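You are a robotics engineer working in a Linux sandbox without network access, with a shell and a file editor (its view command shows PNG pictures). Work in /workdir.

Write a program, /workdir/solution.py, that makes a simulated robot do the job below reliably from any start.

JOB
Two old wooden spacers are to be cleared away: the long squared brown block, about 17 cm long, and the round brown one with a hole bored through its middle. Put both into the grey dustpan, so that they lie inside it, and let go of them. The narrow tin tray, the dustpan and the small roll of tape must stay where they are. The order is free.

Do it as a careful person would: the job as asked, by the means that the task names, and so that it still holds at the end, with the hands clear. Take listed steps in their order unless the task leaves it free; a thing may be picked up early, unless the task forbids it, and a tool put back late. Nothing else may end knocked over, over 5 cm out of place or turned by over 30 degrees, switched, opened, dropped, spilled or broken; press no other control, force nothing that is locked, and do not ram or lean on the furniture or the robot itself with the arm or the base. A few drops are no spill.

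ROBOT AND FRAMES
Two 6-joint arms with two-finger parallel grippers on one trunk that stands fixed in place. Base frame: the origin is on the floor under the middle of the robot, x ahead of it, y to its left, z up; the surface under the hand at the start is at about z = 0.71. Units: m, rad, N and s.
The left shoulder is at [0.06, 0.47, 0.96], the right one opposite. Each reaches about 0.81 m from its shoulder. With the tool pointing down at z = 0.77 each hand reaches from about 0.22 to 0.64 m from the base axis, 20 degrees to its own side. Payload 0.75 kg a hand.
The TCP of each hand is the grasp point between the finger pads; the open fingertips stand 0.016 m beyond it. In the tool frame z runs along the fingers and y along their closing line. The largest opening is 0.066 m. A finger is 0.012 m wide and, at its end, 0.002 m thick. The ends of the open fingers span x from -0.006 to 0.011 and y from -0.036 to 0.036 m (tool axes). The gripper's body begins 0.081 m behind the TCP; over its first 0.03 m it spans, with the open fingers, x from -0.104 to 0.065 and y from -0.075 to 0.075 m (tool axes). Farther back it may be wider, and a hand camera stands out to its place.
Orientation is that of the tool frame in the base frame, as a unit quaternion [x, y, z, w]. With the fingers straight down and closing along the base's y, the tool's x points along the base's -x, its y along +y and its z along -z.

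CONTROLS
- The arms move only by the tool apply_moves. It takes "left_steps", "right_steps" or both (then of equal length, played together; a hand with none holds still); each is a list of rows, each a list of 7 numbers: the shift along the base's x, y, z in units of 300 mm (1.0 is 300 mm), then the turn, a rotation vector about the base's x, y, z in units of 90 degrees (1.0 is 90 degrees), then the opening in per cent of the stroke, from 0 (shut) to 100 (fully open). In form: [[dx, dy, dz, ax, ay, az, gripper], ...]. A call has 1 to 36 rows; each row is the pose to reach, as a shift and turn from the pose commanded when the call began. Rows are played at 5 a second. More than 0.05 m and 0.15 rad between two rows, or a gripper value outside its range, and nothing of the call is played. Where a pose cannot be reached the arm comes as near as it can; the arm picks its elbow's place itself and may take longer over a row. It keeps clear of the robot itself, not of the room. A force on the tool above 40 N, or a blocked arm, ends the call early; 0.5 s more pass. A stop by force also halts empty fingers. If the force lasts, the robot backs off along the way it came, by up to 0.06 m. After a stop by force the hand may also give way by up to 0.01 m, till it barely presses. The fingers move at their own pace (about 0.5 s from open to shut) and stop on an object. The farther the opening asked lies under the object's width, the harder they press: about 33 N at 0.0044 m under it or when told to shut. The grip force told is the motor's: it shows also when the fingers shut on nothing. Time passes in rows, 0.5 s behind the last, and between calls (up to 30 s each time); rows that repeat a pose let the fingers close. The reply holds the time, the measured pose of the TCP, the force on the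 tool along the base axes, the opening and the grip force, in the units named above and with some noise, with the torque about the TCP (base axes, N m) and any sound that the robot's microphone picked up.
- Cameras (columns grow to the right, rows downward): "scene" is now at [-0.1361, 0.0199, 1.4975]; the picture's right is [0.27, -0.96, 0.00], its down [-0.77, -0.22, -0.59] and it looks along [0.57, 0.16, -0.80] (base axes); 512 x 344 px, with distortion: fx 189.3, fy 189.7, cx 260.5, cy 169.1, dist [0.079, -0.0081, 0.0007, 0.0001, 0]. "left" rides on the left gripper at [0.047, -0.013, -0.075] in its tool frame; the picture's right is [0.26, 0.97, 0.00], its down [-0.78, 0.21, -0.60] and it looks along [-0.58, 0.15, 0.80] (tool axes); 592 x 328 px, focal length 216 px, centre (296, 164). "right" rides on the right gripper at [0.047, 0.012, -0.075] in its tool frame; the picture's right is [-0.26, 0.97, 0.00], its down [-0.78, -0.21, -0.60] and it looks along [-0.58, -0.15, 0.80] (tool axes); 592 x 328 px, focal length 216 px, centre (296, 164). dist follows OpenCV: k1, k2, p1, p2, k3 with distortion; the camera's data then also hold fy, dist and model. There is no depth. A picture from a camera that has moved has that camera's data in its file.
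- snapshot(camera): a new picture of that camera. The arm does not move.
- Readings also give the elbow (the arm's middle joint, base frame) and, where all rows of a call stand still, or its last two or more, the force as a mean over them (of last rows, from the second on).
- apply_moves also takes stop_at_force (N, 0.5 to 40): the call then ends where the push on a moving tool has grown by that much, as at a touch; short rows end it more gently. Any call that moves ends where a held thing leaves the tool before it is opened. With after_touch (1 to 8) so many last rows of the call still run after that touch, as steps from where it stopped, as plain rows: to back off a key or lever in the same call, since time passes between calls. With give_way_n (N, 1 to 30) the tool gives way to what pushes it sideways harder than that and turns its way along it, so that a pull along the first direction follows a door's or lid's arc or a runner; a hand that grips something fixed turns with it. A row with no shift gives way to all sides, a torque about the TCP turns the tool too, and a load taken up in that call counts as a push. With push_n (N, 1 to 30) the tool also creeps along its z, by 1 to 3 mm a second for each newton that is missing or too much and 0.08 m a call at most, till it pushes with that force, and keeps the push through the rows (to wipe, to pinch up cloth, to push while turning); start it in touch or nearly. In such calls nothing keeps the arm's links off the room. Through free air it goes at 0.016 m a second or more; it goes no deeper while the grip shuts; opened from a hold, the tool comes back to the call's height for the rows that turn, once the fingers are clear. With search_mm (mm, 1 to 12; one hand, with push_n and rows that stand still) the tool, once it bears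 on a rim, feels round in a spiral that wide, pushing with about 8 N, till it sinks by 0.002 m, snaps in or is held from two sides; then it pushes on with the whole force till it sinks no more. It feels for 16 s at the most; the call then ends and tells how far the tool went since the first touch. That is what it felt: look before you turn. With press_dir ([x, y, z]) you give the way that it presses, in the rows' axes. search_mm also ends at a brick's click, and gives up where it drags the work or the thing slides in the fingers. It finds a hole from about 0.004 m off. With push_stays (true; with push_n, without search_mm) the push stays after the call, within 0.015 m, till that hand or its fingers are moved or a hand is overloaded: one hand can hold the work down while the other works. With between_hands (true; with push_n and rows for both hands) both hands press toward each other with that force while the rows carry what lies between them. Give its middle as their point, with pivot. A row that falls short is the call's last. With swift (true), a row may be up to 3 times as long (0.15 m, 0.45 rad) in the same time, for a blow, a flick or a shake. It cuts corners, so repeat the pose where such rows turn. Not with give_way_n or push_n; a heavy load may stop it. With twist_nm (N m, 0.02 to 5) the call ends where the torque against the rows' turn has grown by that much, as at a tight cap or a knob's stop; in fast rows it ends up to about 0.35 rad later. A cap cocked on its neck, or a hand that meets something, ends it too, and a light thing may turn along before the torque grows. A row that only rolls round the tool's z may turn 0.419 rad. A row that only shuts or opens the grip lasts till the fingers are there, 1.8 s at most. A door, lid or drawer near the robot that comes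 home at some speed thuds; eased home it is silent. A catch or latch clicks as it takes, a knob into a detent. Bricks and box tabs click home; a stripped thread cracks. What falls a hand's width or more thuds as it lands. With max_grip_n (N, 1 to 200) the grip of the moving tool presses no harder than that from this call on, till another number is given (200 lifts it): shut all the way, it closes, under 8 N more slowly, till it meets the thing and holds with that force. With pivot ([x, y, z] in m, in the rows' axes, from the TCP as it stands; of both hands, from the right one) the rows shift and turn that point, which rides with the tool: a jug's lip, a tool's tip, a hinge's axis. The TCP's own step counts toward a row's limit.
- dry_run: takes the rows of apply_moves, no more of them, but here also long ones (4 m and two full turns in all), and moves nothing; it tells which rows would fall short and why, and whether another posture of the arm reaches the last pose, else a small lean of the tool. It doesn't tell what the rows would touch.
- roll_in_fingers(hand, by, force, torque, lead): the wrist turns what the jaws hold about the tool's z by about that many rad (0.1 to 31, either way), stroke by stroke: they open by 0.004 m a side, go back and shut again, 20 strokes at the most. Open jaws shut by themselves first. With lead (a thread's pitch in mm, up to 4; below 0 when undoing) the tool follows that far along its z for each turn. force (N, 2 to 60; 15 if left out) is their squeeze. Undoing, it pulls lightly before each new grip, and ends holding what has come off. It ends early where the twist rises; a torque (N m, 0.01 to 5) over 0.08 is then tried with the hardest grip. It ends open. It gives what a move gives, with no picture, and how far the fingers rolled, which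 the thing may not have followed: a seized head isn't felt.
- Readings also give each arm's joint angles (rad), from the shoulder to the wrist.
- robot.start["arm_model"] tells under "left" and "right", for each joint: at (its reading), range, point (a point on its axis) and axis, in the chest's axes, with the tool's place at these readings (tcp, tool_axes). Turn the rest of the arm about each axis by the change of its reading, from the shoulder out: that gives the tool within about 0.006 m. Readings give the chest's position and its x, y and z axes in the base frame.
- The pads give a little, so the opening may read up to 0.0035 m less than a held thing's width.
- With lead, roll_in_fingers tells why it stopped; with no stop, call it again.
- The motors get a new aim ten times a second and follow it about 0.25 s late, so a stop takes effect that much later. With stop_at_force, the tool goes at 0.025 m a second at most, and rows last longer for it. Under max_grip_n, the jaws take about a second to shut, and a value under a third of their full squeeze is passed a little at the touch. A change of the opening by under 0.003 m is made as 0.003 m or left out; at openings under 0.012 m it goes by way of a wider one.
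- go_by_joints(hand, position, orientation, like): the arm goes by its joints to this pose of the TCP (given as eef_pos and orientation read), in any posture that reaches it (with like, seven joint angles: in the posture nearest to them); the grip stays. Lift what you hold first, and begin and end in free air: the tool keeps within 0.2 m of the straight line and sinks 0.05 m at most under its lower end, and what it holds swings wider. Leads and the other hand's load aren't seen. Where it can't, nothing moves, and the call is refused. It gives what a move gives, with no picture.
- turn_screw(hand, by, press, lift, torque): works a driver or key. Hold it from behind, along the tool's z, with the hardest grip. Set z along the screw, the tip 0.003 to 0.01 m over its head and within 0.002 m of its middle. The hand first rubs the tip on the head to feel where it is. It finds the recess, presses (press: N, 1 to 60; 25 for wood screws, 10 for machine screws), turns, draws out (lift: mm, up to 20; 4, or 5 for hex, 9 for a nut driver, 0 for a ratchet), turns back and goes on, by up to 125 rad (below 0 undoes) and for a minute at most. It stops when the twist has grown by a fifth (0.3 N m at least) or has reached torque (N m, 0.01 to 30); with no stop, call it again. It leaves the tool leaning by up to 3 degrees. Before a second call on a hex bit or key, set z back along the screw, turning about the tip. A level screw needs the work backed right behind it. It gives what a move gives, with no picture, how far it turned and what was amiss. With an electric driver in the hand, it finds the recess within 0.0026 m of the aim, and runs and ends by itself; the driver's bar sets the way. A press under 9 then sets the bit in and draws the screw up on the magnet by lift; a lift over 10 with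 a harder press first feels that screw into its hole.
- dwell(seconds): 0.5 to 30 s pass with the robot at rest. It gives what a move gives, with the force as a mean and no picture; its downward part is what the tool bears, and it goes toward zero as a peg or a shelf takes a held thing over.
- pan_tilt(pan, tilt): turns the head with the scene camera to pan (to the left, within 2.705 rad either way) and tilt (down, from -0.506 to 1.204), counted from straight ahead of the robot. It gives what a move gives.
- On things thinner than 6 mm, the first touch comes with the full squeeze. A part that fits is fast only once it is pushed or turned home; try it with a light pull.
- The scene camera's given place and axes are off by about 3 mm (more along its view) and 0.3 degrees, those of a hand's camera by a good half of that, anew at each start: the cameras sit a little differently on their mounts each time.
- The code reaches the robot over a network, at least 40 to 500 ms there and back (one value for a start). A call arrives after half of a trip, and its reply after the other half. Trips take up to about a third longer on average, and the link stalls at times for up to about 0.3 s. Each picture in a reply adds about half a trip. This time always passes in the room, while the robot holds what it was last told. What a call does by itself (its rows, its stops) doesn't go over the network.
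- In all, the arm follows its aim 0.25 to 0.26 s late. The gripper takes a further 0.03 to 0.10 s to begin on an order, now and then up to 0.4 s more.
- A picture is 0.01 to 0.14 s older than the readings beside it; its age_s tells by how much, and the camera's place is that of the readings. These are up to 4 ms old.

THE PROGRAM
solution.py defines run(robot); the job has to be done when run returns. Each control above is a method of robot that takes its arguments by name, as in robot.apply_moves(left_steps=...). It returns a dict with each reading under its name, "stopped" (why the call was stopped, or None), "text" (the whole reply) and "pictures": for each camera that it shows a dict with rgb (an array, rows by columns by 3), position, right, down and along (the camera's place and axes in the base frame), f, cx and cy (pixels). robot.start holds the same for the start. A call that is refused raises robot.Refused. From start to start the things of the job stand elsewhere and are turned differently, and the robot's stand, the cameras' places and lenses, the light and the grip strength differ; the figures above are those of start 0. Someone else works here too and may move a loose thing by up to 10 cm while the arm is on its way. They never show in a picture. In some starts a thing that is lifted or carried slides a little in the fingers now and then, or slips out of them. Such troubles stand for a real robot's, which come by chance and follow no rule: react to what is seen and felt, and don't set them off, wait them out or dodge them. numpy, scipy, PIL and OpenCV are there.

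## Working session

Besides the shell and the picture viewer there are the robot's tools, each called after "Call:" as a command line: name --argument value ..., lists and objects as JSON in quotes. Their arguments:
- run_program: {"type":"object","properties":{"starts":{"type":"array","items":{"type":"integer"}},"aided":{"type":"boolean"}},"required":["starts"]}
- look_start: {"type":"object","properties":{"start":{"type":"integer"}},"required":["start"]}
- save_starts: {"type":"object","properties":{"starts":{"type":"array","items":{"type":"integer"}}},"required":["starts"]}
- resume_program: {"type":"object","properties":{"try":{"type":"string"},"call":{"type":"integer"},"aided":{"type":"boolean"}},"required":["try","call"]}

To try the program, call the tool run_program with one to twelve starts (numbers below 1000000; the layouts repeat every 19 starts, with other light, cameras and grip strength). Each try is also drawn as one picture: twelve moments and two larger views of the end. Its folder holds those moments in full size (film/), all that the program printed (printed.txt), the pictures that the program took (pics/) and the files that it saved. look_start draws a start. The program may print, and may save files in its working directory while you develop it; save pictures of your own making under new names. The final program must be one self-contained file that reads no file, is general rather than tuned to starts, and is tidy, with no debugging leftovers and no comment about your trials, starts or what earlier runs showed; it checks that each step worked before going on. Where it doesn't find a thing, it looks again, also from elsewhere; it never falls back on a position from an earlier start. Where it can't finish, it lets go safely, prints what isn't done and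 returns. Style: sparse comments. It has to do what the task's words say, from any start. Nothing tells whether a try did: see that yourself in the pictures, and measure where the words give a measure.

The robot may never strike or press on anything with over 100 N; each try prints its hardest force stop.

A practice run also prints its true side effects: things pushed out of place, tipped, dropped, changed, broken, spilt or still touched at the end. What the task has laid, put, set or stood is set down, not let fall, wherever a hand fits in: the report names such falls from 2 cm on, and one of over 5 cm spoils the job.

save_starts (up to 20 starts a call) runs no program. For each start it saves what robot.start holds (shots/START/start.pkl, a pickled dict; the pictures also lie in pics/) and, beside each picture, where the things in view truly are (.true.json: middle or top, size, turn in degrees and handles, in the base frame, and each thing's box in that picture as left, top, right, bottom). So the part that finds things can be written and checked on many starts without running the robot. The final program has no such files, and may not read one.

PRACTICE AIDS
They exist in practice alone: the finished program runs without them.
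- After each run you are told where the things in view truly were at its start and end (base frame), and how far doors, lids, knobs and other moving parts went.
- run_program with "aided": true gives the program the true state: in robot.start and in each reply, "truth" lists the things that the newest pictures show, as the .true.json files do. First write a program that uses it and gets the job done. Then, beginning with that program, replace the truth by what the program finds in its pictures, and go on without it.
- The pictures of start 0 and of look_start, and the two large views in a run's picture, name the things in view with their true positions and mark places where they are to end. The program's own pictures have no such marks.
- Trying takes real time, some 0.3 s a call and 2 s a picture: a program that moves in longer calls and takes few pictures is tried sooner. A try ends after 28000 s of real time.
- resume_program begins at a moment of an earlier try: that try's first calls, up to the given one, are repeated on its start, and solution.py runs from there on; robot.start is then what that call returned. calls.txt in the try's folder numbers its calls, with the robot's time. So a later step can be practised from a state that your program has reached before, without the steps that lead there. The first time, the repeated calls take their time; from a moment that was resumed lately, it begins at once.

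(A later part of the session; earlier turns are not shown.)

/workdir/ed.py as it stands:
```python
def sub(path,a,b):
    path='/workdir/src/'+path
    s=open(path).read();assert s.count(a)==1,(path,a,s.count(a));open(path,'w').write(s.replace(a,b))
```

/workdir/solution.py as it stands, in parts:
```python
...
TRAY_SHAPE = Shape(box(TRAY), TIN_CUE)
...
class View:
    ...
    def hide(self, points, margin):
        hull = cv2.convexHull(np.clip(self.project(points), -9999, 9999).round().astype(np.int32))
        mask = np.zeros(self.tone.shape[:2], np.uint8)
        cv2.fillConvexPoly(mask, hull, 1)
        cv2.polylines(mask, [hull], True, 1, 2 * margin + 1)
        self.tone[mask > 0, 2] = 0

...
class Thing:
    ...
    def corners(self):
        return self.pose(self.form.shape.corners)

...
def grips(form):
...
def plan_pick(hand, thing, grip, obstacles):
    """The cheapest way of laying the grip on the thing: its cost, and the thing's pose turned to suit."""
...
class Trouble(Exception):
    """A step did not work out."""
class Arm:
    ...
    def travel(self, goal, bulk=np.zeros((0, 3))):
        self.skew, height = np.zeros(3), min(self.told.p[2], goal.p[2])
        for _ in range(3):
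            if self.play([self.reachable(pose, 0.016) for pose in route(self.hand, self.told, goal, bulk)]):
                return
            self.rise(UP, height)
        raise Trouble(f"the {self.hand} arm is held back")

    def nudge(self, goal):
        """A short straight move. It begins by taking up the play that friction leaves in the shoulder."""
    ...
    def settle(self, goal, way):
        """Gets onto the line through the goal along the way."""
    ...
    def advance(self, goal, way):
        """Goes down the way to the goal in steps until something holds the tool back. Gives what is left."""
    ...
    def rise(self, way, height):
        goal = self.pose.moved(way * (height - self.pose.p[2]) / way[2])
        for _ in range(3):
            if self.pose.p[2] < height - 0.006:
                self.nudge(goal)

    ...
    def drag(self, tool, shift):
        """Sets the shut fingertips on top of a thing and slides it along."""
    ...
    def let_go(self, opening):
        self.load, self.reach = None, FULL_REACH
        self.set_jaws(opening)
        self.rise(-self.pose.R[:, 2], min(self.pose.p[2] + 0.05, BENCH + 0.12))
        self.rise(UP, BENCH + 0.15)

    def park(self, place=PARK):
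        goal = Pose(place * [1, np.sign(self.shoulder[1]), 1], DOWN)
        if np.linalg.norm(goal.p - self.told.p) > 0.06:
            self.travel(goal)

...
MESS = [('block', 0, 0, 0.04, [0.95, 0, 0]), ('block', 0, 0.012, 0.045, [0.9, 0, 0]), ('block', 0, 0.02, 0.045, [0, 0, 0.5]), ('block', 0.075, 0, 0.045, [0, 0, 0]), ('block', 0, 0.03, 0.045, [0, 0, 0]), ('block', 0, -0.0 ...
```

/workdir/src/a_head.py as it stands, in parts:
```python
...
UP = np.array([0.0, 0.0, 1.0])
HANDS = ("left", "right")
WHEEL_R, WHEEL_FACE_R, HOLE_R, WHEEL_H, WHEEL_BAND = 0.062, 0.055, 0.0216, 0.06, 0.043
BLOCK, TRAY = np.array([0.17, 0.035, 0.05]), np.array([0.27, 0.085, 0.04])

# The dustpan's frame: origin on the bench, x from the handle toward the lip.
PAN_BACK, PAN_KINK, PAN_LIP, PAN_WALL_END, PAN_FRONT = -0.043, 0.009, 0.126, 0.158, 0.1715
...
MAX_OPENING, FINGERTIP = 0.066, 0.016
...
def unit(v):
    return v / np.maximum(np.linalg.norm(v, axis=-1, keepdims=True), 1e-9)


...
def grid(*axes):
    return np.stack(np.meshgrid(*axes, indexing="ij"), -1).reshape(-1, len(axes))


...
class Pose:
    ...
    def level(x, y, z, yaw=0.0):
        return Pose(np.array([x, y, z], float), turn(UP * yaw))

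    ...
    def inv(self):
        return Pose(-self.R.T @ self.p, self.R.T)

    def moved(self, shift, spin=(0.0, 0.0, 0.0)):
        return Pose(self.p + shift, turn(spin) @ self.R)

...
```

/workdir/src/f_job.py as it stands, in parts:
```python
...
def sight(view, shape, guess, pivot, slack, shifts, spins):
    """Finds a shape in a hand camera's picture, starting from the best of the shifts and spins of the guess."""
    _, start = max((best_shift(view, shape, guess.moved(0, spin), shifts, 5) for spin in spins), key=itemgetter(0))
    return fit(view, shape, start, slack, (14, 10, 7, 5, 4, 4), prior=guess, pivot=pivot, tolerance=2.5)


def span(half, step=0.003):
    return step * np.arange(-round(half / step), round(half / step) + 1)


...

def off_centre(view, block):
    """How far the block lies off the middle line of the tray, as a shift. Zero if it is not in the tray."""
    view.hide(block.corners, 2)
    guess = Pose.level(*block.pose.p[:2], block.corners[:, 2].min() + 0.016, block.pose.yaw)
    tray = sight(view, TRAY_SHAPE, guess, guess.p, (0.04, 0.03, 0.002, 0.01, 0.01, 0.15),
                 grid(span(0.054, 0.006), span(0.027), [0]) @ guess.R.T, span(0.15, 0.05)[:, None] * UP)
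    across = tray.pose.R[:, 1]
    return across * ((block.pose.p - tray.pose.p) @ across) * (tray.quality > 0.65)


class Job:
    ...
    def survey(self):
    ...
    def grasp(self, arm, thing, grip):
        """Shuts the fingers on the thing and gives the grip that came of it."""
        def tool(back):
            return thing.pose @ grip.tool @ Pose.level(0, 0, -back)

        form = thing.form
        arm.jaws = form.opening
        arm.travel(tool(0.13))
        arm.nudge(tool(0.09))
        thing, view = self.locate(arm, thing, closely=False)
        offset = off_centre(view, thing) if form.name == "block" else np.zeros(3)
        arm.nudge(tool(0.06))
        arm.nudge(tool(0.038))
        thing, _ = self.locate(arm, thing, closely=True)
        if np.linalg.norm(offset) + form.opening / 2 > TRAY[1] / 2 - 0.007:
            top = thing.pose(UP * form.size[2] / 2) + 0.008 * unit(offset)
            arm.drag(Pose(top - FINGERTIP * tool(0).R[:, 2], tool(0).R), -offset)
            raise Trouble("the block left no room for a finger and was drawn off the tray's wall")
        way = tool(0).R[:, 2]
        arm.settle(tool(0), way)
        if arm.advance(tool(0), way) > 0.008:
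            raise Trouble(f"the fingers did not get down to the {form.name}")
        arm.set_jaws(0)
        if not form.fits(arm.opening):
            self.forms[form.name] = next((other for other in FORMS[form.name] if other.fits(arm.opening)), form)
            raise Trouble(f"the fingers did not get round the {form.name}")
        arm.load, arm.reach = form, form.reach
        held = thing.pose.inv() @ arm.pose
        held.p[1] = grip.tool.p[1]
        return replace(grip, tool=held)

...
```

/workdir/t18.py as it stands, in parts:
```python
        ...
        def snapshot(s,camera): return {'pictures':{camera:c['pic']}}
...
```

```bash
cd /workdir && python3 replay.py 19.1 -v 2>&1 | grep -E "drag|tray|rise|left|MESS" | head -60; cat runs/019_start1/printed.txt | head; python3 replay.py 19.4 -v 2>&1 | head -90
```

```text
   #5 sight tray q 0.92 seen 0.55 3,-14,-1 rot 0,0,-4 rel 3,-14,-1
#9 r drag/set_jaws at 440,-407,785 cmd 0,0,0 got 0,0,-1 F -1,0,5 M 2.1 op 0.0 r 0.388 | 11,2,-46 y-87 t0 
#11 r drag/lower at 452,-398,780 cmd 0,0,0 got 1,1,-4 F -10,-2,10 M 4.2 op 0.0 r 0.399 | 0,-7,-41 y-87 t0 
#12 r drag/lower at 452,-398,780 cmd 0,0,0 got 1,0,0 F -8,-2,10 M 4.2 op 0.0 r 0.400 | 0,-7,-41 y-87 t0 
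#13 r grasp/drag at 455,-405,780 cmd 0,-14,0 got 3,-7,0 F 4,5,11 M 4.1 op 0.0 r 0.400 | -3,-1,-41 y-87 t0 
#14 r rise/nudge at 455,-410,800 cmd 7,1,38 got 0,-5,20 F 7,2,-10 M -4.3 op 0.0 r 0.400 | -3,4,-61 y-87 t0 
#16 r rise/nudge at 453,-411,829 cmd 0,0,29 got -2,0,27 F -1,0,-10 M -3.7 op 52.0 r 0.402 | -1,5,-90 y-87 t0 
#17 r rise/nudge at 454,-411,858 cmd 0,0,31 got 1,0,30 F 0,0,-11 M -4.2 op 52.0 r 0.409 | -3,5,-119 y-87 t0 
the block left no room for a finger and was drawn off the tray's wall
   #23 sight tray q 0.96 seen 0.56 2,-14,-1 rot 0,0,-3 rel 2,-14,-1
#27 r drag/set_jaws at 442,-409,786 cmd 0,0,0 got 0,0,-1 F 3,0,6 M 2.1 op 0.0 r 0.388 | 10,3,-47 y-87 t0 
#31 r drag/lower at 455,-397,780 cmd 0,0,0 got 1,1,-2 F -13,-3,8 M 3.3 op 0.0 r 0.403 | -3,-9,-41 y-87 t0 
#32 r grasp/drag at 458,-404,780 cmd 0,-13,0 got 2,-7,0 F 7,5,9 M 3.6 op 0.0 r 0.403 | -5,-4,-41 y-88 t0 
#33 r rise/nudge at 457,-410,799 cmd 6,1,36 got 0,-5,19 F 6,1,-10 M -4.4 op 0.0 r 0.402 | -4,2,-60 y-88 t0 
#35 r rise/nudge at 455,-410,828 cmd 0,0,30 got -3,-1,28 F -1,0,-10 M -3.8 op 51.6 r 0.404 | -2,2,-89 y-88 t0 
#36 r rise/nudge at 456,-410,860 cmd 0,0,32 got 1,0,32 F -1,0,-9 M -3.5 op 51.6 r 0.411 | -3,2,-121 y-88 t0 
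the block left no room for a finger and was drawn off the tray's wall
   #42 sight tray q 0.96 seen 0.55 2,-11,-1 rot 0,0,-2 rel 2,-11,-1
#46 r drag/set_jaws at 443,-409,785 cmd 0,0,0 got -1,0,-1 F -7,0,4 M 1.7 op 0.0 r 0.390 | 10,1,-46 y-88 t0 
#50 r drag/lower at 458,-400,780 cmd 0,0,0 got 2,0,-1 F -7,0,11 M 4.8 op 0.0 r 0.405 | -5,-8,-41 y-88 t0 
#51 r grasp/drag at 460,-405,780 cmd 0,-11,0 got 2,-6,0 F 0,3,10 M 3.8 op 0.0 r 0.405 | -7,-5,-41 y-89 t0 
#52 r rise/nudge at 460,-410,799 cmd 6,1,37 got 0,-5,19 F 4,1,-10 M -4.2 op 0.0 r 0.405 | -6,-1,-60 y-89 t0 
#54 r rise/nudge at 459,-411,828 cmd 0,0,30 got -1,0,28 F -1,2,-9 M -3.6 op 52.0 r 0.408 | -5,0,-89 y-89 t0 
#55 r rise/nudge at 460,-410,860 cmd 0,0,32 got 1,0,32 F 0,-1,-9 M -3.8 op 52.0 r 0.416 | -6,-1,-121 y-89 t0 
the block left no room for a finger and was drawn off the tray's wall
   #61 sight tray q 0.92 seen 0.53 1,-8,-1 rot 0,0,-1 rel 1,-8,-1
#72 r rise/nudge at 441,-412,830 cmd 4,1,104 got -6,1,83 F 1,-1,-11 M -4.3 op 34.4 r 0.397 | 6,1,-7 y-90 t1 
#73 r rise/nudge at 448,-411,838 cmd 6,-1,7 got 6,1,8 F 6,1,-10 M -4.4 op 34.4 r 0.402 | 6,1,-8 y-90 t1 
#88 r rise/nudge at 463,-206,782 cmd 2,1,58 got -4,-2,34 F -2,1,-9 M -4.4 op 52.4 r 0.487 | 9,3,-42 y-88 t2 
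#89 r rise/nudge at 467,-204,797 cmd 4,2,16 got 4,2,15 F -1,-1,-9 M -4.2 op 52.4 r 0.488 | 5,1,-57 y-88 t2 
#90 r rise/nudge at 470,-202,860 cmd 0,0,63 got 3,2,63 F -1,1,-9 M -4.3 op 52.4 r 0.501 | 2,-1,-120 y-88 t2 
#104 r rise/nudge at 286,98,768 cmd 2,4,121 got -7,-13,12 F 3,8,0 M -0.2 op 43.0 r 0.552 | 37,-2,-18 y84 t4 stopped in row 9 (right hand): the force on the tool passed its limit 
#105 r rise/nudge at 290,109,833 cmd 8,14,94 got 5,11,65 F 8,20,-10 M -6.7 op 43.0 r 0.546 | 39,0,-17 y84 t9 
#106 r rise/nudge at 293,111,849 cmd 2,2,18 got 3,2,16 F 7,18,-10 M -7.0 op 43.0 r 0.546 | 40,1,-17 y84 t10 
#108 r rise/nudge at 295,114,862 cmd 0,0,12 got 1,2,14 F 11,23,-9 M -6.6 op 43.0 r 0.545 | 39,0,-16 y84 t11 
#121 r rise/nudge at 424,-116,806 cmd 2,-14,59 got -3,-14,40 F 12,11,-8 M -4.1 op 66.0 r 0.471 | 43,17,-62 y91 t0 
#122 r rise/nudge at 425,-120,813 cmd 3,-1,10 got 1,-4,7 F -2,0,-9 M -4.2 op 66.0 r 0.472 | 42,21,-69 y91 t0 
#123 r rise/nudge at 427,-119,860 cmd 0,0,47 got 2,1,47 F 1,2,-10 M -4.8 op 66.0 r 0.481 | 40,20,-116 y91 t0 
MESS block 0 0 0.04 [0.95, 0, 0]
MESSED [('offcut', [0.451, -0.405, 0.739], -87.0, 0), (' wheel', [0.331, 0.104, 0.74], 78.0, 0)]
the block left no room for a finger and was drawn off the tray's wall
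the block left no room for a finger and was drawn off the tray's wall
the block left no room for a finger and was drawn off the tray's wall
Both lie in the dustpan.
calls 126 cpu 14 t [286.0]
   #2 scene block 444,-258,737 5 q0.61 w0.035
   #2 scene wheel 358,370,742 0 q0.99 w0.043
   #2 scene pan 416,1 -73 q0.90 s1.00
   PLAN block r c=2.7 tilt 0 off [-0.01  0.  ] lean 0 reach 0.429>0.499 bend 0.8>0.9 roll 0.4>-0.9 at [ 0.045 -0.074]
#3 r grasp/travel at 432,-263,882 cmd 178,256,-137 got 176,252,-135 F -14,-8,0 M 1.7 op 51.5 r 0.441 | 9,8,-151 y-68 t90 
#4 r grasp/nudge at 436,-256,844 cmd 2,4,-42 got 4,7,-39 F 2,1,7 M 2.9 op 51.5 r 0.438 | 6,2,-113 y-68 t90 
   #5 sight block q 0.56 seen 0.72 -14,6,-1 rot 0,1,1 rel -6,5,-108
   #5 sight block q 1.00 seen 0.76 -1,1,-1 rot 0,0,1 rel 7,-1,-115
#6 r let_go/set_jaws at 435,-257,843 cmd 0,0,0 got 0,0,-1 F 1,1,5 M 1.9 op 51.5 r 0.437 | 6,2,-112 y-68 t90 
#7 r rise/nudge at 432,-258,854 cmd 2,1,30 got -3,-1,11 F -1,0,-9 M -3.7 op 51.5 r 0.439 | 9,3,-123 y-68 t90 
#8 r rise/nudge at 434,-257,861 cmd 3,1,6 got 2,1,7 F 2,1,-7 M -3.4 op 51.5 r 0.441 | 7,2,-130 y-68 t90 
the block lies on its other side
#9 r park/travel at 257,-515,1013 cmd -184,-263,139 got -177,-258,153 F 5,1,-5 M -2.2 op 51.5 r 0.322 | 184,260,-282 y-68 t90 
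   #11 scene block 443,-257,729 0 q0.98 w0.050
   #11 scene wheel 358,370,742 0 q0.99 w0.043
   #11 scene pan 416,1 -73 q0.91 s1.00
   PLAN block r c=3.5 tilt -10 off [0.011 0.   ] lean 4 reach 0.480>0.468 bend 1.0>0.7 roll 0.4>2.0 at [ 0.045 -0.069]
#12 r grasp/travel at 475,-261,874 cmd 220,259,-142 got 217,254,-139 F -17,-8,0 M 2.1 op 60.5 r 0.506 | -34,6,-143 y-68 t90 
#13 r grasp/nudge at 472,-254,834 cmd -4,4,-42 got -3,7,-40 F -1,0,4 M 2.0 op 60.5 r 0.501 | -31,-1,-104 y-68 t90 
   #14 sight block q 0.57 seen 0.62 -10,4,-2 rot 0,0,5 rel -39,1,-100
   #14 sight block q 1.00 seen 0.67 -2,-2,-1 rot 0,0,5 rel -31,-5,-106
   #14 sight tray q 0.94 seen 0.57 12,-2,-1 rot 0,0,-2 rel 12,-2,-1
#15 r grasp/nudge at 464,-256,804 cmd -9,-3,-33 got -8,-2,-31 F 3,1,5 M 2.2 op 60.5 r 0.492 | -23,1,-73 y-68 t90 
#16 r grasp/nudge at 459,-258,780 cmd -5,-1,-23 got -5,-2,-23 F 2,0,6 M 2.7 op 60.5 r 0.485 | -18,3,-49 y-68 t90 
   #17 sight block q 1.00 seen 0.67 0,2,0 rot 0,0,0 rel -18,1,-52
#18 r settle/nudge at 458,-256,778 cmd 0,3,0 got -2,2,-2 F -8,-6,3 M 1.7 op 60.5 r 0.485 | -17,1,-47 y-68 t90 
#19 r advance/nudge at 456,-255,766 cmd -1,1,-12 got -2,0,-12 F -8,-5,5 M 2.5 op 60.5 r 0.486 | -15,0,-35 y-68 t90 
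#20 r advance/nudge at 457,-254,756 cmd -2,0,-12 got 1,1,-10 F 1,1,6 M 3.0 op 60.5 r 0.483 | -16,-1,-25 y-89 t90 
#21 r advance/nudge at 457,-256,751 cmd -4,-1,-14 got 0,-2,-5 F 2,-3,15 M 7.2 op 59.8 r 0.481 | -16,2,-20 y-92 t90 
#22 r let_go/set_jaws at 457,-256,751 cmd 0,0,0 got 0,0,0 F 1,-4,14 M 6.9 op 59.9 r 0.481 | -16,2,-20 y-91 t90 
#23 r rise/nudge at 456,-254,791 cmd 14,4,71 got -1,1,40 F 0,0,-9 M -4.2 op 60.5 r 0.485 | -15,0,-60 y-71 t90 
#24 r rise/nudge at 465,-254,800 cmd 9,-1,10 got 10,0,10 F 0,0,-9 M -4.5 op 60.5 r 0.491 | -24,0,-69 y-71 t90 
#25 r rise/nudge at 468,-253,860 cmd 0,0,60 got 3,1,60 F 0,0,-9 M -4.3 op 60.5 r 0.502 | -27,-1,-129 y-71 t90 
the fingers did not get down to the block
#26 r park/travel at 259,-518,1020 cmd -218,-267,140 got -209,-264,160 F 11,-2,2 M -2.7 op 60.5 r 0.327 | 182,264,-290 y-71 t90 
   #28 scene block 443,-257,729 0 q0.99 w0.050
   #28 scene wheel 358,370,742 0 q0.99 w0.043
   #28 scene pan 416,1 -73 q0.90 s1.00
   PLAN block r c=3.4 tilt -10 off [0.011 0.   ] lean 4 reach 0.480>0.468 bend 1.0>0.7 roll 0.4>2.0 at [ 0.045 -0.069]
#29 r grasp/travel at 472,-259,870 cmd 218,262,-149 got 213,259,-150 F -17,-9,0 M 2.0 op 60.5 r 0.506 | -31,5,-139 y-71 t90 
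#30 r grasp/nudge at 474,-255,837 cmd -2,3,-38 got 1,4,-33 F 3,1,5 M 2.4 op 60.5 r 0.501 | -32,1,-106 y-71 t90 
   #31 sight block q 0.54 seen 0.61 -11,3,0 rot 0,1,5 rel -41,2,-100
   #31 sight block q 1.00 seen 0.66 -2,-3,-1 rot 0,0,5 rel -32,-4,-109
   #31 sight block q 0.92 seen 0.67 -2,2,-6 rot 0,0,1 rel -32,0,-90
   #31 sight tray q 0.96 seen 0.56 12,-2,-1 rot 0,0,-2 rel 12,-2,-1
#32 r grasp/nudge at 463,-255,802 cmd -10,-1,-35 got -11,0,-36 F 4,2,5 M 2.4 op 60.5 r 0.491 | -22,1,-70 y-71 t90 
#33 r grasp/nudge at 459,-257,780 cmd -4,-2,-21 got -4,-2,-22 F 4,0,5 M 2.2 op 60.5 r 0.486 | -18,3,-49 y-71 t90 
   #34 sight block q 1.00 seen 0.65 0,3,0 rot 0,0,0 rel -18,1,-52
#35 r settle/nudge at 457,-255,778 cmd 0,4,0 got -3,2,-2 F -11,-6,3 M 1.8 op 60.5 r 0.486 | -16,1,-47 y-71 t90 
#36 r advance/nudge at 456,-255,766 cmd 0,1,-12 got -1,0,-12 F -10,-6,5 M 2.5 op 60.5 r 0.486 | -15,1,-35 y-71 t90 
#37 r advance/nudge at 458,-252,758 cmd -1,1,-12 got 3,2,-8 F 5,1,9 M 4.2 op 60.1 r 0.485 | -17,-2,-26 y-91 t90 
#38 r advance/nudge at 458,-255,750 cmd -6,-2,-15 got 0,-2,-8 F 6,-2,15 M 7.3 op 59.9 r 0.482 | -17,3,-18 y-90 t89 
#39 r let_go/set_jaws at 458,-255,750 cmd 0,0,0 got 0,0,0 F 3,-4,16 M 7.5 op 59.9 r 0.483 | -17,3,-18 y-90 t90 
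#40 r rise/nudge at 456,-253,789 cmd 14,3,71 got -3,2,40 F -2,0,-8 M -4.1 op 60.5 r 0.486 | -15,1,-58 y-75 t90 
#41 r rise/nudge at 467,-254,799 cmd 11,-2,10 got 12,0,10 F -2,0,-9 M -4.3 op 60.5 r 0.493 | -26,2,-68 y-75 t90 
#42 r rise/nudge at 470,-253,859 cmd 0,0,61 got 2,1,60 F -1,0,-9 M -4.6 op 60.5 r 0.504 | -28,1,-128 y-75 t90 
the fingers did not get down to the block
#43 r park/travel at 260,-518,1022 cmd -219,-267,141 got -210,-265,162 F 11,-1,2 M -2.3 op 60.5 r 0.328 | 182,266,-291 y-75 t90 
   #45 scene block 443,-255,729 0 q0.98 w0.050
   #45 scene wheel 358,370,742 0 q0.99 w0.043
   #45 scene pan 416,1 -73 q0.92 s1.00
   PLAN block r c=3.4 tilt -10 off [0.011 0.   ] lean 4 reach 0.481>0.468 bend 1.0>0.7 roll 0.4>2.0 at [ 0.045 -0.069]
#46 r grasp/travel at 473,-257,870 cmd 217,264,-150 got 213,260,-152 F -18,-9,0 M 2.2 op 60.5 r 0.507 | -32,5,-139 y-75 t90 
#47 r grasp/nudge at 472,-254,836 cmd -3,3,-37 got -1,4,-33 F 2,0,5 M 2.4 op 60.5 r 0.502 | -31,2,-105 y-75 t90 
   #48 sight block q 0.91 seen 0.57 -19,0,19 rot 8,1,5 rel -49,-1,-80
   #48 sight block q 1.00 seen 0.67 -2,-2,-2 rot 0,0,5 rel -31,-3,-108
   #48 sight tray q 0.98 seen 0.57 12,-3,-1 rot 0,0,-2 rel 12,-3,-1
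#49 r grasp/nudge at 462,-254,800 cmd -9,-1,-35 got -10,-1,-36 F -4,-3,3 M 1.6 op 60.5 r 0.489 | -21,2,-69 y-75 t90 
#50 r grasp/nudge at 459,-254,780 cmd -3,-1,-21 got -3,0,-20 F 2,-1,5 M 2.6 op 60.5 r 0.487 | -18,3,-49 y-75 t90 
   #51 sight block q 1.00 seen 0.67 0,2,1 rot 0,0,1 rel -19,0,-52
#52 r settle/nudge at 457,-252,779 cmd -1,3,0 got -2,3,-2 F -8,-6,3 M 1.8 op 60.5 r 0.487 | -16,0,-48 y-75 t90 
#53 r advance/nudge at 457,-251,767 cmd -1,0,-12 got 0,1,-12 F -4,-3,5 M 2.4 op 60.5 r 0.487 | -16,-1,-36 y-75 t90 
#54 r advance/nudge at 457,-252,758 cmd -2,-1,-12 got 0,0,-10 F 4,1,8 M 3.9 op 60.1 r 0.485 | -16,0,-26 y-91 t90 
#55 r advance/nudge at 456,-254,749 cmd -5,-1,-15 got -1,-2,-8 F -2,-5,15 M 7.2 op 59.8 r 0.482 | -15,4,-17 y-90 t89 
#56 r grasp/set_jaws at 454,-253,744 cmd 0,0,0 got -2,1,-5 F 5,0,12 M 5.8 op 49.5 r 0.481 | -14,1,-13 y-61 t90 
#57 r rise/nudge at 447,-254,826 cmd 5,2,110 got -6,-1,82 F -1,-1,-11 M -5.2 op 49.5 r 0.483 | -14,1,-12 y-169 t90 
#58 r rise/nudge at 452,-251,834 cmd 6,1,8 got 5,3,8 F 0,0,-11 M -5.3 op 49.5 r 0.486 | -13,1,-13 y112 t90 
   #59 sight block q 1.00 seen 0.39 -1,1,0 rot 0,0,0 rel 9,1,18
#60 r hover/travel at 379,-100,848 cmd -79,153,3 got -74,151,14 F -8,-8,-4 M -1.0 op 49.5 r 0.489 | -4,12,-13 y-119 t87 
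   #61 sight block q 1.00 seen 0.40 0,0,-1 rot 0,0,0 rel 9,2,17
#62 r place/nudge at 374,-95,820 cmd -7,1,-38 got -5,5,-28 F 2,4,4 M 1.5 op 49.5 r 0.472 | -3,14,-11 y139 t89 
   #63 scene pan 416,2 -73 q0.91 s0.60
   #63 aim 4,-3,0
#64 r settle/nudge at 369,-97,818 cmd -5,0,0 got -4,-3,-1 F -8,-8,2 M 1.4 op 49.5 r 0.472 | -3,13,-11 y168 t88 
#65 r advance/nudge at 368,-96,806 cmd 0,2,-12 got -1,1,-13 F -6,-8,2 M 1.6 op 49.5 r 0.472 | -3,13,-11 y178 t88 
#66 r advance/nudge at 370,-95,796 cmd 1,1,-12 got 2,1,-10 F -2,-3,3 M 1.4 op 49.5 r 0.472 | -3,13,-12 y171 t88 
#67 r advance/nudge at 369,-95,782 cmd -1,0,-13 got -1,0,-14 F -2,-4,4 M 2.0 op 49.5 r 0.472 | -3,13,-11 y178 t88 
#68 r advance/nudge at 359,-73,763 cmd -7,25,-16 got -10,22,-19 F -10,-14,4 M 2.1 op 49.5 r 0.482 | -3,13,-11 y-176 t88 
#69 r settle/nudge at 362,-70,763 cmd 2,3,0 got 3,3,0 F -11,-14,3 M 1.7 op 49.5 r 0.484 | -3,13,-11 y177 t88 
#70 r place/lower at 363,-69,745 cmd 0,0,0 got 1,1,-18 F -9,-12,9 M 4.1 op 49.5 r 0.485 | -2,13,-12 y-114 t89 
```

```bash
cd /workdir && cat ed.py && python3 - <<'EOF'
from ed import sub
sub('f_job.py','''def off_centre(view, block):
    """How far the block lies off the middle line of the tray, as a shift. Zero if it is not in the tray."""
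    view.hide(block.corners, 2)
    guess = Pose.level(*block.pose.p[:2], block.corners[:, 2].min() + 0.016, block.pose.yaw)
    tray = sight(view, TRAY_SHAPE, guess, guess.p, (0.04, 0.03, 0.002, 0.01, 0.01, 0.15),
                 grid(span(0.054, 0.006), span(0.027), [0]) @ guess.R.T, span(0.15, 0.05)[:, None] * UP)
    across = tray.pose.R[:, 1]
    return across * ((block.pose.p - tray.pose.p) @ across) * (tray.quality > 0.65)
''','''def off_centre(view, block, point):
    """How far a point of the block lies to the left of the tray's middle line. Zero if it is not in the tray."""
    view.hide(block.corners, 2)
    guess = Pose.level(*block.pose.p[:2], block.corners[:, 2].min() + 0.016, block.pose.yaw)
    tray = sight(view, TRAY_SHAPE, guess, guess.p, (0.04, 0.03, 0.002, 0.01, 0.01, 0.15),
                 grid(span(0.054, 0.006), span(0.027), [0]) @ guess.R.T, span(0.15, 0.05)[:, None] * UP)
    return tray.pose.inv()(point)[1] * (tray.quality > 0.65)


def make_room(arm, block, tool, offset):
    """The tool's pose, moved so that the finger at the tray's wall gets into the gap or stays above the rim."""
    form, outward = block.form, np.sign(offset) * block.pose.R[:, 1]
    gap = TRAY_ROOM - abs(offset) - form.width / 2
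    if gap > MIN_GAP:
        return tool.moved(-outward * max(form.opening - form.width - gap + 0.002, 0) / 2)
    if form.size[2] > TRAY[2]:
        return tool.moved(UP * (form.depth - 0.011))
    top = block.pose(UP * form.size[2] / 2) + 0.012 * outward
    arm.drag(Pose(top - FINGERTIP * tool.R[:, 2], tool.R), -outward * (abs(offset) + 0.01))
    raise Trouble("the block left no room for a finger and was drawn off the tray's wall")
''')
sub('f_job.py','''        offset = off_centre(view, thing) if form.name == "block" else np.zeros(3)
''','''        offset = off_centre(view, thing, tool(0).p) if form.name == "block" else 0.0
''')
sub('f_job.py','''        if np.linalg.norm(offset) + form.opening / 2 > TRAY[1] / 2 - 0.007:
            top = thing.pose(UP * form.size[2] / 2) + 0.008 * unit(offset)
            arm.drag(Pose(top - FINGERTIP * tool(0).R[:, 2], tool(0).R), -offset)
            raise Trouble("the block left no room for a finger and was drawn off the tray's wall")
        way = tool(0).R[:, 2]
        arm.settle(tool(0), way)
        if arm.advance(tool(0), way) > 0.008:
            raise Trouble(f"the fingers did not get down to the {form.name}")
''','''        goal = make_room(arm, thing, tool(0), offset) if offset else tool(0)
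        way = goal.R[:, 2]
        arm.settle(goal, way)
        if arm.advance(goal, way) > form.depth - 0.008:
            raise Trouble(f"the fingers did not get down to the {form.name}")
''')
sub('a_head.py','''BLOCK, TRAY = np.array([0.17, 0.035, 0.05]), np.array([0.27, 0.085, 0.04])
''','''BLOCK, TRAY = np.array([0.17, 0.035, 0.05]), np.array([0.27, 0.085, 0.04])
TRAY_ROOM, MIN_GAP = 0.04, 0.0055
''')
EOF
cat > mess.py <<'EOF'


# ---- disturbance for testing: drops the first load in an awkward way (parameters in the thing's frame)
def _mess(robot):
    job = Job(robot); job.survey()
    rng = np.random.default_rng(hash_start(robot) + SEED)
    kind, shift, spin = MESS(rng, job)
    print('MESS', kind, np.round(shift, 3), np.round(spin, 2))
    thing = job.things[kind]
    cost, hand, grip, pose = min(((c + g.cost, h, g, p) for h in HANDS for g in grips(thing.form) for c, p in [plan_pick(h, thing, g, [job.pan])]), key=itemgetter(0))
    arm = job.arms[hand]; thing = Thing(thing.form, pose)
    try:
        job.grasp(arm, thing, grip); z = arm.pose.p[2]; arm.rise(UP, z + 0.07)
        if np.linalg.norm(shift[:2]) > 0.08:
            arm.travel(arm.pose.moved([*shift[:2], 0.02], spin))
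        else:
            arm.nudge(arm.pose.moved([*shift[:2], 0], spin))
        arm.nudge(arm.pose.moved([0, 0, z + shift[2] - arm.pose.p[2]]))
    except Trouble as t: print('mess', t)
    arm.let_go(0.066); arm.park()
    r = robot.snapshot(camera='scene')
    T = {t['name']: t for t in r['truth']}
    for t in r['truth']:
        if 'wood' in t['name']:
            rel = [np.round(1000 * Pose.level(*u['centre'], np.radians(u['yaw'])).inv()(t['centre'])).tolist() for u in r['truth'] if 'tray' in u['name'] or 'pan' in u['name']]
            print('MESSED', t['name'][-6:], np.round(t['centre'], 3).tolist(), t['yaw'], t['tilt'], rel)
    return robot.dwell(seconds=0.5)
def hash_start(robot):
    return int(abs(robot.start['left_eef_pos'][0]) * 1e4)
def topple(rng, job):
    R = job.things['block'].pose.R; s = rng.choice([-1, 1])
    return 'block', R @ [rng.uniform(-.02, .02), s * rng.uniform(-0.005, 0.03), rng.uniform(0.035, 0.05)], R @ [s * rng.uniform(0.6, 1.0), 0, 0]
def aside(rng, job):
    R = job.things['block'].pose.R; s = rng.choice([-1, 1])
    return 'block', R @ [rng.uniform(-.03, .03), s * rng.uniform(0.014, 0.024), rng.uniform(0.04, 0.05)], R @ [0, 0, rng.uniform(-0.05, 0.05)]
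def on_pan(rng, job, kind):
    goal = job.pan.pose([rng.uniform(-0.04, 0.16), rng.uniform(-0.15, 0.15), 0])
    return kind, np.r_[(goal - job.things[kind].pose.p)[:2], 0.06], np.array([0, 0, rng.uniform(-0.5, 0.5)])
_run2 = run
def run(robot):
    r = _mess(robot)
    class P:
        Refused = robot.Refused; start = r
        def __getattr__(s, n): return getattr(robot, n)
    _run2(P())
EOF
cat > mess.sh <<'EOF'
sh build.sh; cat mess.py >> solution.py; echo "MESS = $1" >> solution.py; echo "SEED = ${2:-0}" >> solution.py; echo "MAX_MOVES = ${3:-10}" >> solution.py
EOF
sh mess.sh "lambda rng, job: (topple if rng.random() < 0.7 else aside)(rng, job)" 0 10; python3 -c "import solution"
```

```text
def sub(path,a,b):
    path='/workdir/src/'+path
    s=open(path).read();assert s.count(a)==1,(path,a,s.count(a));open(path,'w').write(s.replace(a,b))
```

Call:
run_program --starts '[0,1,2,4,5,6,7,8,9,10,11,12]' --aided true

```text
start 0: the program ran to its end; ended at 285 s after 131 calls; force stops 0; side effects: none; picture: runs/020_start0/film.png
truly, at the start (base frame, m): wood offcut middle [0.45, -0.302, 0.739], turned -90.0 degrees; dustpan middle [0.585, -0.063, 0.742], turned -170.0 degrees; bored wood wheel middle [0.295, 0.241, 0.74], turned 74.0 degrees; tin spares tray middle [0.45, -0.302, 0.73], turned 0.0 degrees
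truly, at the end (base frame, m): wood offcut middle [0.548, -0.138, 0.733], turned -170.0 degrees; dustpan middle [0.585, -0.063, 0.742], turned -170.0 degrees; bored wood wheel middle [0.521, -0.036, 0.744], turned 176.0 degrees; tin spares tray middle [0.452, -0.299, 0.73], turned 0.0 degrees
MESS block [-0.006  0.019  0.045] [-0.    0.   -0.03]
MESSED offcut [0.455, -0.303, 0.731] 111.0 90 [[170.0, 214.0, -11.0], [5.0, -2.0, 1.0]]
MESSED  wheel [0.295, 0.241, 0.74] 74.0 0 [[233.0, -350.0, -2.0], [-155.0, 542.0, 10.0]]
the block lies on its other side
Both lie in the dustpan.
calls 104 cpu 13 t [284.6]

start 1: the program ran to its end; ended at 220 s after 114 calls; force stops 2, the hardest at 40 N; side effects: none; picture: runs/020_start1/film.png
truly, at the start (base frame, m): wood offcut middle [0.45, -0.418, 0.739], turned -90.0 degrees; dustpan middle [0.515, -0.127, 0.742], turned -174.0 degrees; bored wood wheel middle [0.331, 0.104, 0.74], turned 78.0 degrees; tin spares tray middle [0.45, -0.418, 0.73], turned 0.0 degrees; insulating tape roll middle [0.65, -0.498, 0.718], turned -90.0 degrees
truly, at the end (base frame, m): wood offcut middle [0.47, -0.203, 0.733], turned 6.0 degrees; dustpan middle [0.515, -0.127, 0.742], turned -174.0 degrees; bored wood wheel middle [0.467, -0.094, 0.744], turned 93.0 degrees; tin spares tray middle [0.45, -0.419, 0.73], turned 0.0 degrees
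MESS block [ 0.016 -0.02   0.049] [-0.63  0.01  0.  ]
MESSED offcut [0.468, -0.423, 0.731] -71.0 90 [[78.0, 289.0, -11.0], [18.0, -5.0, 1.0]]
MESSED  wheel [0.331, 0.104, 0.74] 78.0 0 [[159.0, -249.0, -2.0], [-119.0, 522.0, 10.0]]
the block lies on its other side
the wheel is not where it was seen
Both lie in the dustpan.
calls 89 cpu 12 t [219.6]

start 2: the program ran to its end; ended at 238 s after 118 calls; force stops 0; side effects: none; picture: runs/020_start2/film.png
truly, at the start (base frame, m): wood offcut middle [0.45, -0.362, 0.739], turned -90.0 degrees; dustpan middle [0.519, -0.059, 0.742], turned 151.0 degrees; bored wood wheel middle [0.304, 0.239, 0.74], turned -157.0 degrees; tin spares tray middle [0.45, -0.362, 0.73], turned 0.0 degrees
truly, at the end (base frame, m): wood offcut middle [0.443, -0.097, 0.74], turned -118.0 degrees; dustpan middle [0.519, -0.059, 0.742], turned 151.0 degrees; bored wood wheel middle [0.483, 0.002, 0.744], turned 86.0 degrees; tin spares tray middle [0.45, -0.362, 0.73], turned 0.0 degrees
MESS block [-0.001 -0.018  0.049] [-0.  0. -0.]
MESSED offcut [0.454, -0.377, 0.739] -86.0 0 [[-97.0, 310.0, -3.0], [4.0, -15.0, 9.0]]
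MESSED  wheel [0.304, 0.239, 0.74] -157.0 0 [[333.0, -156.0, -2.0], [-146.0, 601.0, 10.0]]
the wheel is not where it was seen
the wheel has slipped out
Both lie in the dustpan.
calls 93 cpu 12 t [237.1]

start 4: the program ran to its end; ended at 164 s after 91 calls; force stops 0; side effects: none; picture: runs/020_start4/film.png
truly, at the start (base frame, m): wood offcut middle [0.45, -0.257, 0.739], turned -90.0 degrees; dustpan middle [0.418, 0.004, 0.742], turned -73.0 degrees; bored wood wheel middle [0.359, 0.373, 0.74], turned 133.0 degrees; tin spares tray middle [0.45, -0.257, 0.73], turned 0.0 degrees
truly, at the end (base frame, m): wood offcut middle [0.356, -0.058, 0.74], turned 16.0 degrees; dustpan middle [0.418, 0.006, 0.742], turned -74.0 degrees; bored wood wheel middle [0.457, -0.034, 0.744], turned -163.0 degrees; tin spares tray middle [0.45, -0.256, 0.73], turned 0.0 degrees
MESS block [-0.     0.005  0.039] [ 0.94 -0.01 -0.  ]
MESSED offcut [0.459, -0.24, 0.739] -89.0 0 [[245.0, -32.0, -3.0], [9.0, 16.0, 9.0]]
MESSED  wheel [0.359, 0.373, 0.74] 133.0 0 [[-370.0, 51.0, -2.0], [-91.0, 629.0, 10.0]]
Both lie in the dustpan.
calls 66 cpu 8 t [163.6]

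start 5: the program ran to its end; ended at 199 s after 111 calls; force stops 0; side effects: none; picture: runs/020_start5/film.png
truly, at the start (base frame, m): wood offcut middle [0.45, -0.281, 0.739], turned -90.0 degrees; dustpan middle [0.375, 0.035, 0.742], turned 11.0 degrees; bored wood wheel middle [0.295, 0.357, 0.74], turned -124.0 degrees; tin spares tray middle [0.45, -0.281, 0.73], turned 0.0 degrees
truly, at the end (base frame, m): wood offcut middle [0.431, -0.016, 0.733], turned -170.0 degrees; dustpan middle [0.371, 0.034, 0.742], turned 10.0 degrees; bored wood wheel middle [0.401, 0.083, 0.744], turned -85.0 degrees; tin spares tray middle [0.451, -0.281, 0.73], turned 0.0 degrees
MESS block [ 0.016 -0.02   0.049] [-0.63  0.02  0.  ]
MESSED offcut [0.477, -0.282, 0.731] -10.0 90 [[40.0, -331.0, -11.0], [27.0, -1.0, 1.0]]
MESSED  wheel [0.295, 0.357, 0.74] -124.0 0 [[-17.0, 331.0, -2.0], [-155.0, 638.0, 10.0]]
the block lies on its other side
the wheel is not where it was seen
Both lie in the dustpan.
calls 84 cpu 11 t [199.3]

start 6: the program ran to its end; ended at 187 s after 107 calls; force stops 0; side effects: none; picture: runs/020_start6/film.png
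truly, at the start (base frame, m): wood offcut middle [0.5, -0.273, 0.739], turned -90.0 degrees; dustpan middle [0.561, 0.08, 0.742], turned 174.0 degrees; bored wood wheel middle [0.581, 0.349, 0.74], turned -137.0 degrees; tin spares tray middle [0.5, -0.273, 0.73], turned 0.0 degrees
truly, at the end (base frame, m): wood offcut middle [0.5, 0.012, 0.733], turned -7.0 degrees; dustpan middle [0.561, 0.08, 0.742], turned 174.0 degrees; bored wood wheel middle [0.507, 0.116, 0.744], turned -174.0 degrees
MESS block [0.016 0.003 0.049] [-0.93  0.01  0.  ]
MESSED offcut [0.515, -0.277, 0.731] -23.0 90 [[8.0, 360.0, -11.0]]
MESSED  wheel [0.581, 0.349, 0.74] -137.0 0 [[8.0, -270.0, -2.0]]
the block lies on its other side
Both lie in the dustpan.
calls 79 cpu 12 t [187.2]

start 7: the program ran to its end; ended at 612 s after 273 calls; force stops 2, the hardest at 40 N; side effects: none; picture: runs/020_start7/film.png
truly, at the start (base frame, m): wood offcut middle [0.45, -0.366, 0.739], turned -90.0 degrees; dustpan middle [0.506, -0.008, 0.742], turned 4.0 degrees; bored wood wheel middle [0.334, 0.313, 0.74], turned 35.0 degrees; tin spares tray middle [0.45, -0.366, 0.73], turned 0.0 degrees
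truly, at the end (base frame, m): wood offcut middle [0.577, 0.08, 0.733], turned 2.0 degrees; dustpan middle [0.509, -0.018, 0.742], turned 2.0 degrees; bored wood wheel middle [0.338, 0.313, 0.74], turned 43.0 degrees; tin spares tray middle [0.45, -0.366, 0.73], turned 0.0 degrees
MESS block [0.003 0.005 0.044] [ 0.81 -0.02 -0.  ]
MESSED offcut [0.443, -0.366, 0.731] 17.0 90 [[-88.0, -353.0, -11.0], [-7.0, 0.0, 1.0]]
MESSED  wheel [0.334, 0.313, 0.74] 35.0 0 [[-149.0, 332.0, -2.0], [-116.0, 679.0, 10.0]]
the block lies on its other side
the wheel met something on its way down
the fingers did not get round the block
the fingers did not get round the block
the fingers did not get round the block
the fingers did not get round the block
the fingers did not get round the block
the fingers did not get round the block
the fingers did not get round the block
Not done: not seen in the dustpan: block, wheel.
calls 247 cpu 36 t [610.9]

start 8: the program ran to its end; ended at 178 s after 92 calls; force stops 0; side effects: none; picture: runs/020_start8/film.png
truly, at the start (base frame, m): wood offcut middle [0.396, -0.37, 0.739], turned -90.0 degrees; dustpan middle [0.466, -0.022, 0.742], turned 71.0 degrees; bored wood wheel middle [0.408, 0.312, 0.74], turned 177.0 degrees; tin spares tray middle [0.396, -0.37, 0.73], turned 0.0 degrees
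truly, at the end (base frame, m): wood offcut middle [0.411, 0.049, 0.74], turned 160.0 degrees; dustpan middle [0.466, -0.022, 0.742], turned 71.0 degrees; bored wood wheel middle [0.508, 0.028, 0.744], turned -84.0 degrees; tin spares tray middle [0.396, -0.368, 0.73], turned -1.0 degrees
MESS block [ 0.003 -0.004  0.042] [ 0.85 -0.02 -0.  ]
MESSED offcut [0.401, -0.347, 0.739] -91.0 0 [[-328.0, -44.0, -3.0], [5.0, 21.0, 9.0]]
MESSED  wheel [0.408, 0.312, 0.74] 177.0 0 [[297.0, 164.0, -2.0], [0.0, 680.0, 10.0]]
Both lie in the dustpan.
calls 67 cpu 9 t [177.4]

start 9: the program ran to its end; ended at 410 s after 188 calls; force stops 0; side effects: none; picture: runs/020_start9/film.png
truly, at the start (base frame, m): wood offcut middle [0.45, -0.319, 0.739], turned -90.0 degrees; dustpan middle [0.492, -0.011, 0.742], turned 52.0 degrees; bored wood wheel middle [0.34, 0.28, 0.74], turned -179.0 degrees; tin spares tray middle [0.45, -0.319, 0.73], turned 0.0 degrees
truly, at the end (base frame, m): wood offcut middle [0.46, -0.314, 0.731], turned 63.0 degrees; dustpan middle [0.492, -0.011, 0.742], turned 52.0 degrees; bored wood wheel middle [0.34, 0.28, 0.74], turned -179.0 degrees; tin spares tray middle [0.449, -0.316, 0.73], turned 1.0 degrees
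MESS block [ 0.01  -0.018  0.036] [-0.76  0.03  0.  ]
MESSED offcut [0.461, -0.309, 0.731] 85.0 90 [[-254.0, -159.0, -11.0], [11.0, 10.0, 1.0]]
MESSED  wheel [0.34, 0.28, 0.74] -179.0 0 [[136.0, 299.0, -2.0], [-110.0, 599.0, 10.0]]
the block lies on its other side
the block left no room for a finger and was drawn off the tray's wall
the fingers did not get down to the block
the fingers did not get down to the block
the fingers did not get down to the block
the fingers did not get down to the block
the fingers did not get down to the block
the fingers did not get down to the block
the fingers did not get down to the block
the fingers did not get down to the block
Not done: not seen in the dustpan: block, wheel.
calls 161 cpu 29 t [408.7]

start 10: the program ran to its end; ended at 199 s after 99 calls; force stops 0; side effects: none; picture: runs/020_start10/film.png
truly, at the start (base frame, m): wood offcut middle [0.366, -0.32, 0.739], turned -90.0 degrees; dustpan middle [0.451, -0.049, 0.742], turned 95.0 degrees; bored wood wheel middle [0.369, 0.392, 0.74], turned 124.0 degrees; tin spares tray middle [0.366, -0.32, 0.73], turned 0.0 degrees
truly, at the end (base frame, m): wood offcut middle [0.385, -0.005, 0.733], turned -84.0 degrees; dustpan middle [0.452, -0.05, 0.742], turned 96.0 degrees; bored wood wheel middle [0.483, 0.008, 0.744], turned -116.0 degrees; tin spares tray middle [0.366, -0.321, 0.73], turned 0.0 degrees
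MESS block [-0.02  -0.016  0.04 ] [-0.95  0.02  0.  ]
MESSED offcut [0.354, -0.323, 0.731] -126.0 90 [[-265.0, 121.0, -11.0], [-12.0, -2.0, 1.0]]
MESSED  wheel [0.369, 0.392, 0.74] 124.0 0 [[446.0, 43.0, -2.0], [3.0, 713.0, 10.0]]
the block lies on its other side
Both lie in the dustpan.
calls 76 cpu 10 t [198.7]

start 11: the program ran to its end; ended at 300 s after 166 calls; force stops 0; side effects: none; picture: runs/020_start11/film.png
truly, at the start (base frame, m): wood offcut middle [0.45, -0.474, 0.739], turned -90.0 degrees; dustpan middle [0.558, -0.214, 0.742], turned 77.0 degrees; bored wood wheel middle [0.411, 0.161, 0.74], turned -69.0 degrees; tin spares tray middle [0.45, -0.474, 0.73], turned 0.0 degrees
truly, at the end (base frame, m): wood offcut middle [0.504, -0.146, 0.74], turned -15.0 degrees; dustpan middle [0.558, -0.214, 0.742], turned 77.0 degrees; bored wood wheel middle [0.605, -0.173, 0.744], turned -168.0 degrees; tin spares tray middle [0.45, -0.475, 0.73], turned 0.0 degrees
MESS block [-0.001  0.005  0.035] [-0.74  0.    0.  ]
MESSED offcut [0.462, -0.487, 0.739] -84.0 0 [[-288.0, 32.0, -3.0], [12.0, -11.0, 9.0]]
MESSED  wheel [0.411, 0.161, 0.74] -69.0 0 [[332.0, 228.0, -2.0], [-39.0, 637.0, 10.0]]
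the block has slipped out
the wheel has slipped out
the wheel has slipped out
the wheel has slipped out
Both lie in the dustpan.
calls 141 cpu 20 t [299.9]

start 12: the program ran to its end; ended at 229 s after 120 calls; force stops 0; side effects: none; picture: runs/020_start12/film.png
truly, at the start (base frame, m): wood offcut middle [0.383, -0.37, 0.739], turned -90.0 degrees; dustpan middle [0.391, -0.069, 0.742], turned 167.0 degrees; bored wood wheel middle [0.439, 0.242, 0.74], turned -120.0 degrees; tin spares tray middle [0.383, -0.37, 0.73], turned 0.0 degrees
truly, at the end (base frame, m): wood offcut middle [0.33, -0.126, 0.74], turned -102.0 degrees; dustpan middle [0.391, -0.069, 0.742], turned 167.0 degrees; bored wood wheel middle [0.356, -0.028, 0.744], turned 97.0 degrees; tin spares tray middle [0.382, -0.372, 0.73], turned 1.0 degrees
MESS block [-0.026 -0.015  0.042] [ 0.   -0.    0.01]
MESSED offcut [0.353, -0.385, 0.739] -88.0 0 [[-34.0, 316.0, -3.0], [-30.0, -15.0, 9.0]]
MESSED  wheel [0.439, 0.242, 0.74] -120.0 0 [[23.0, -314.0, -2.0], [56.0, 612.0, 10.0]]
the block has slipped out
the wheel has slipped out
Both lie in the dustpan.
calls 95 cpu 12 t [228.3]
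```

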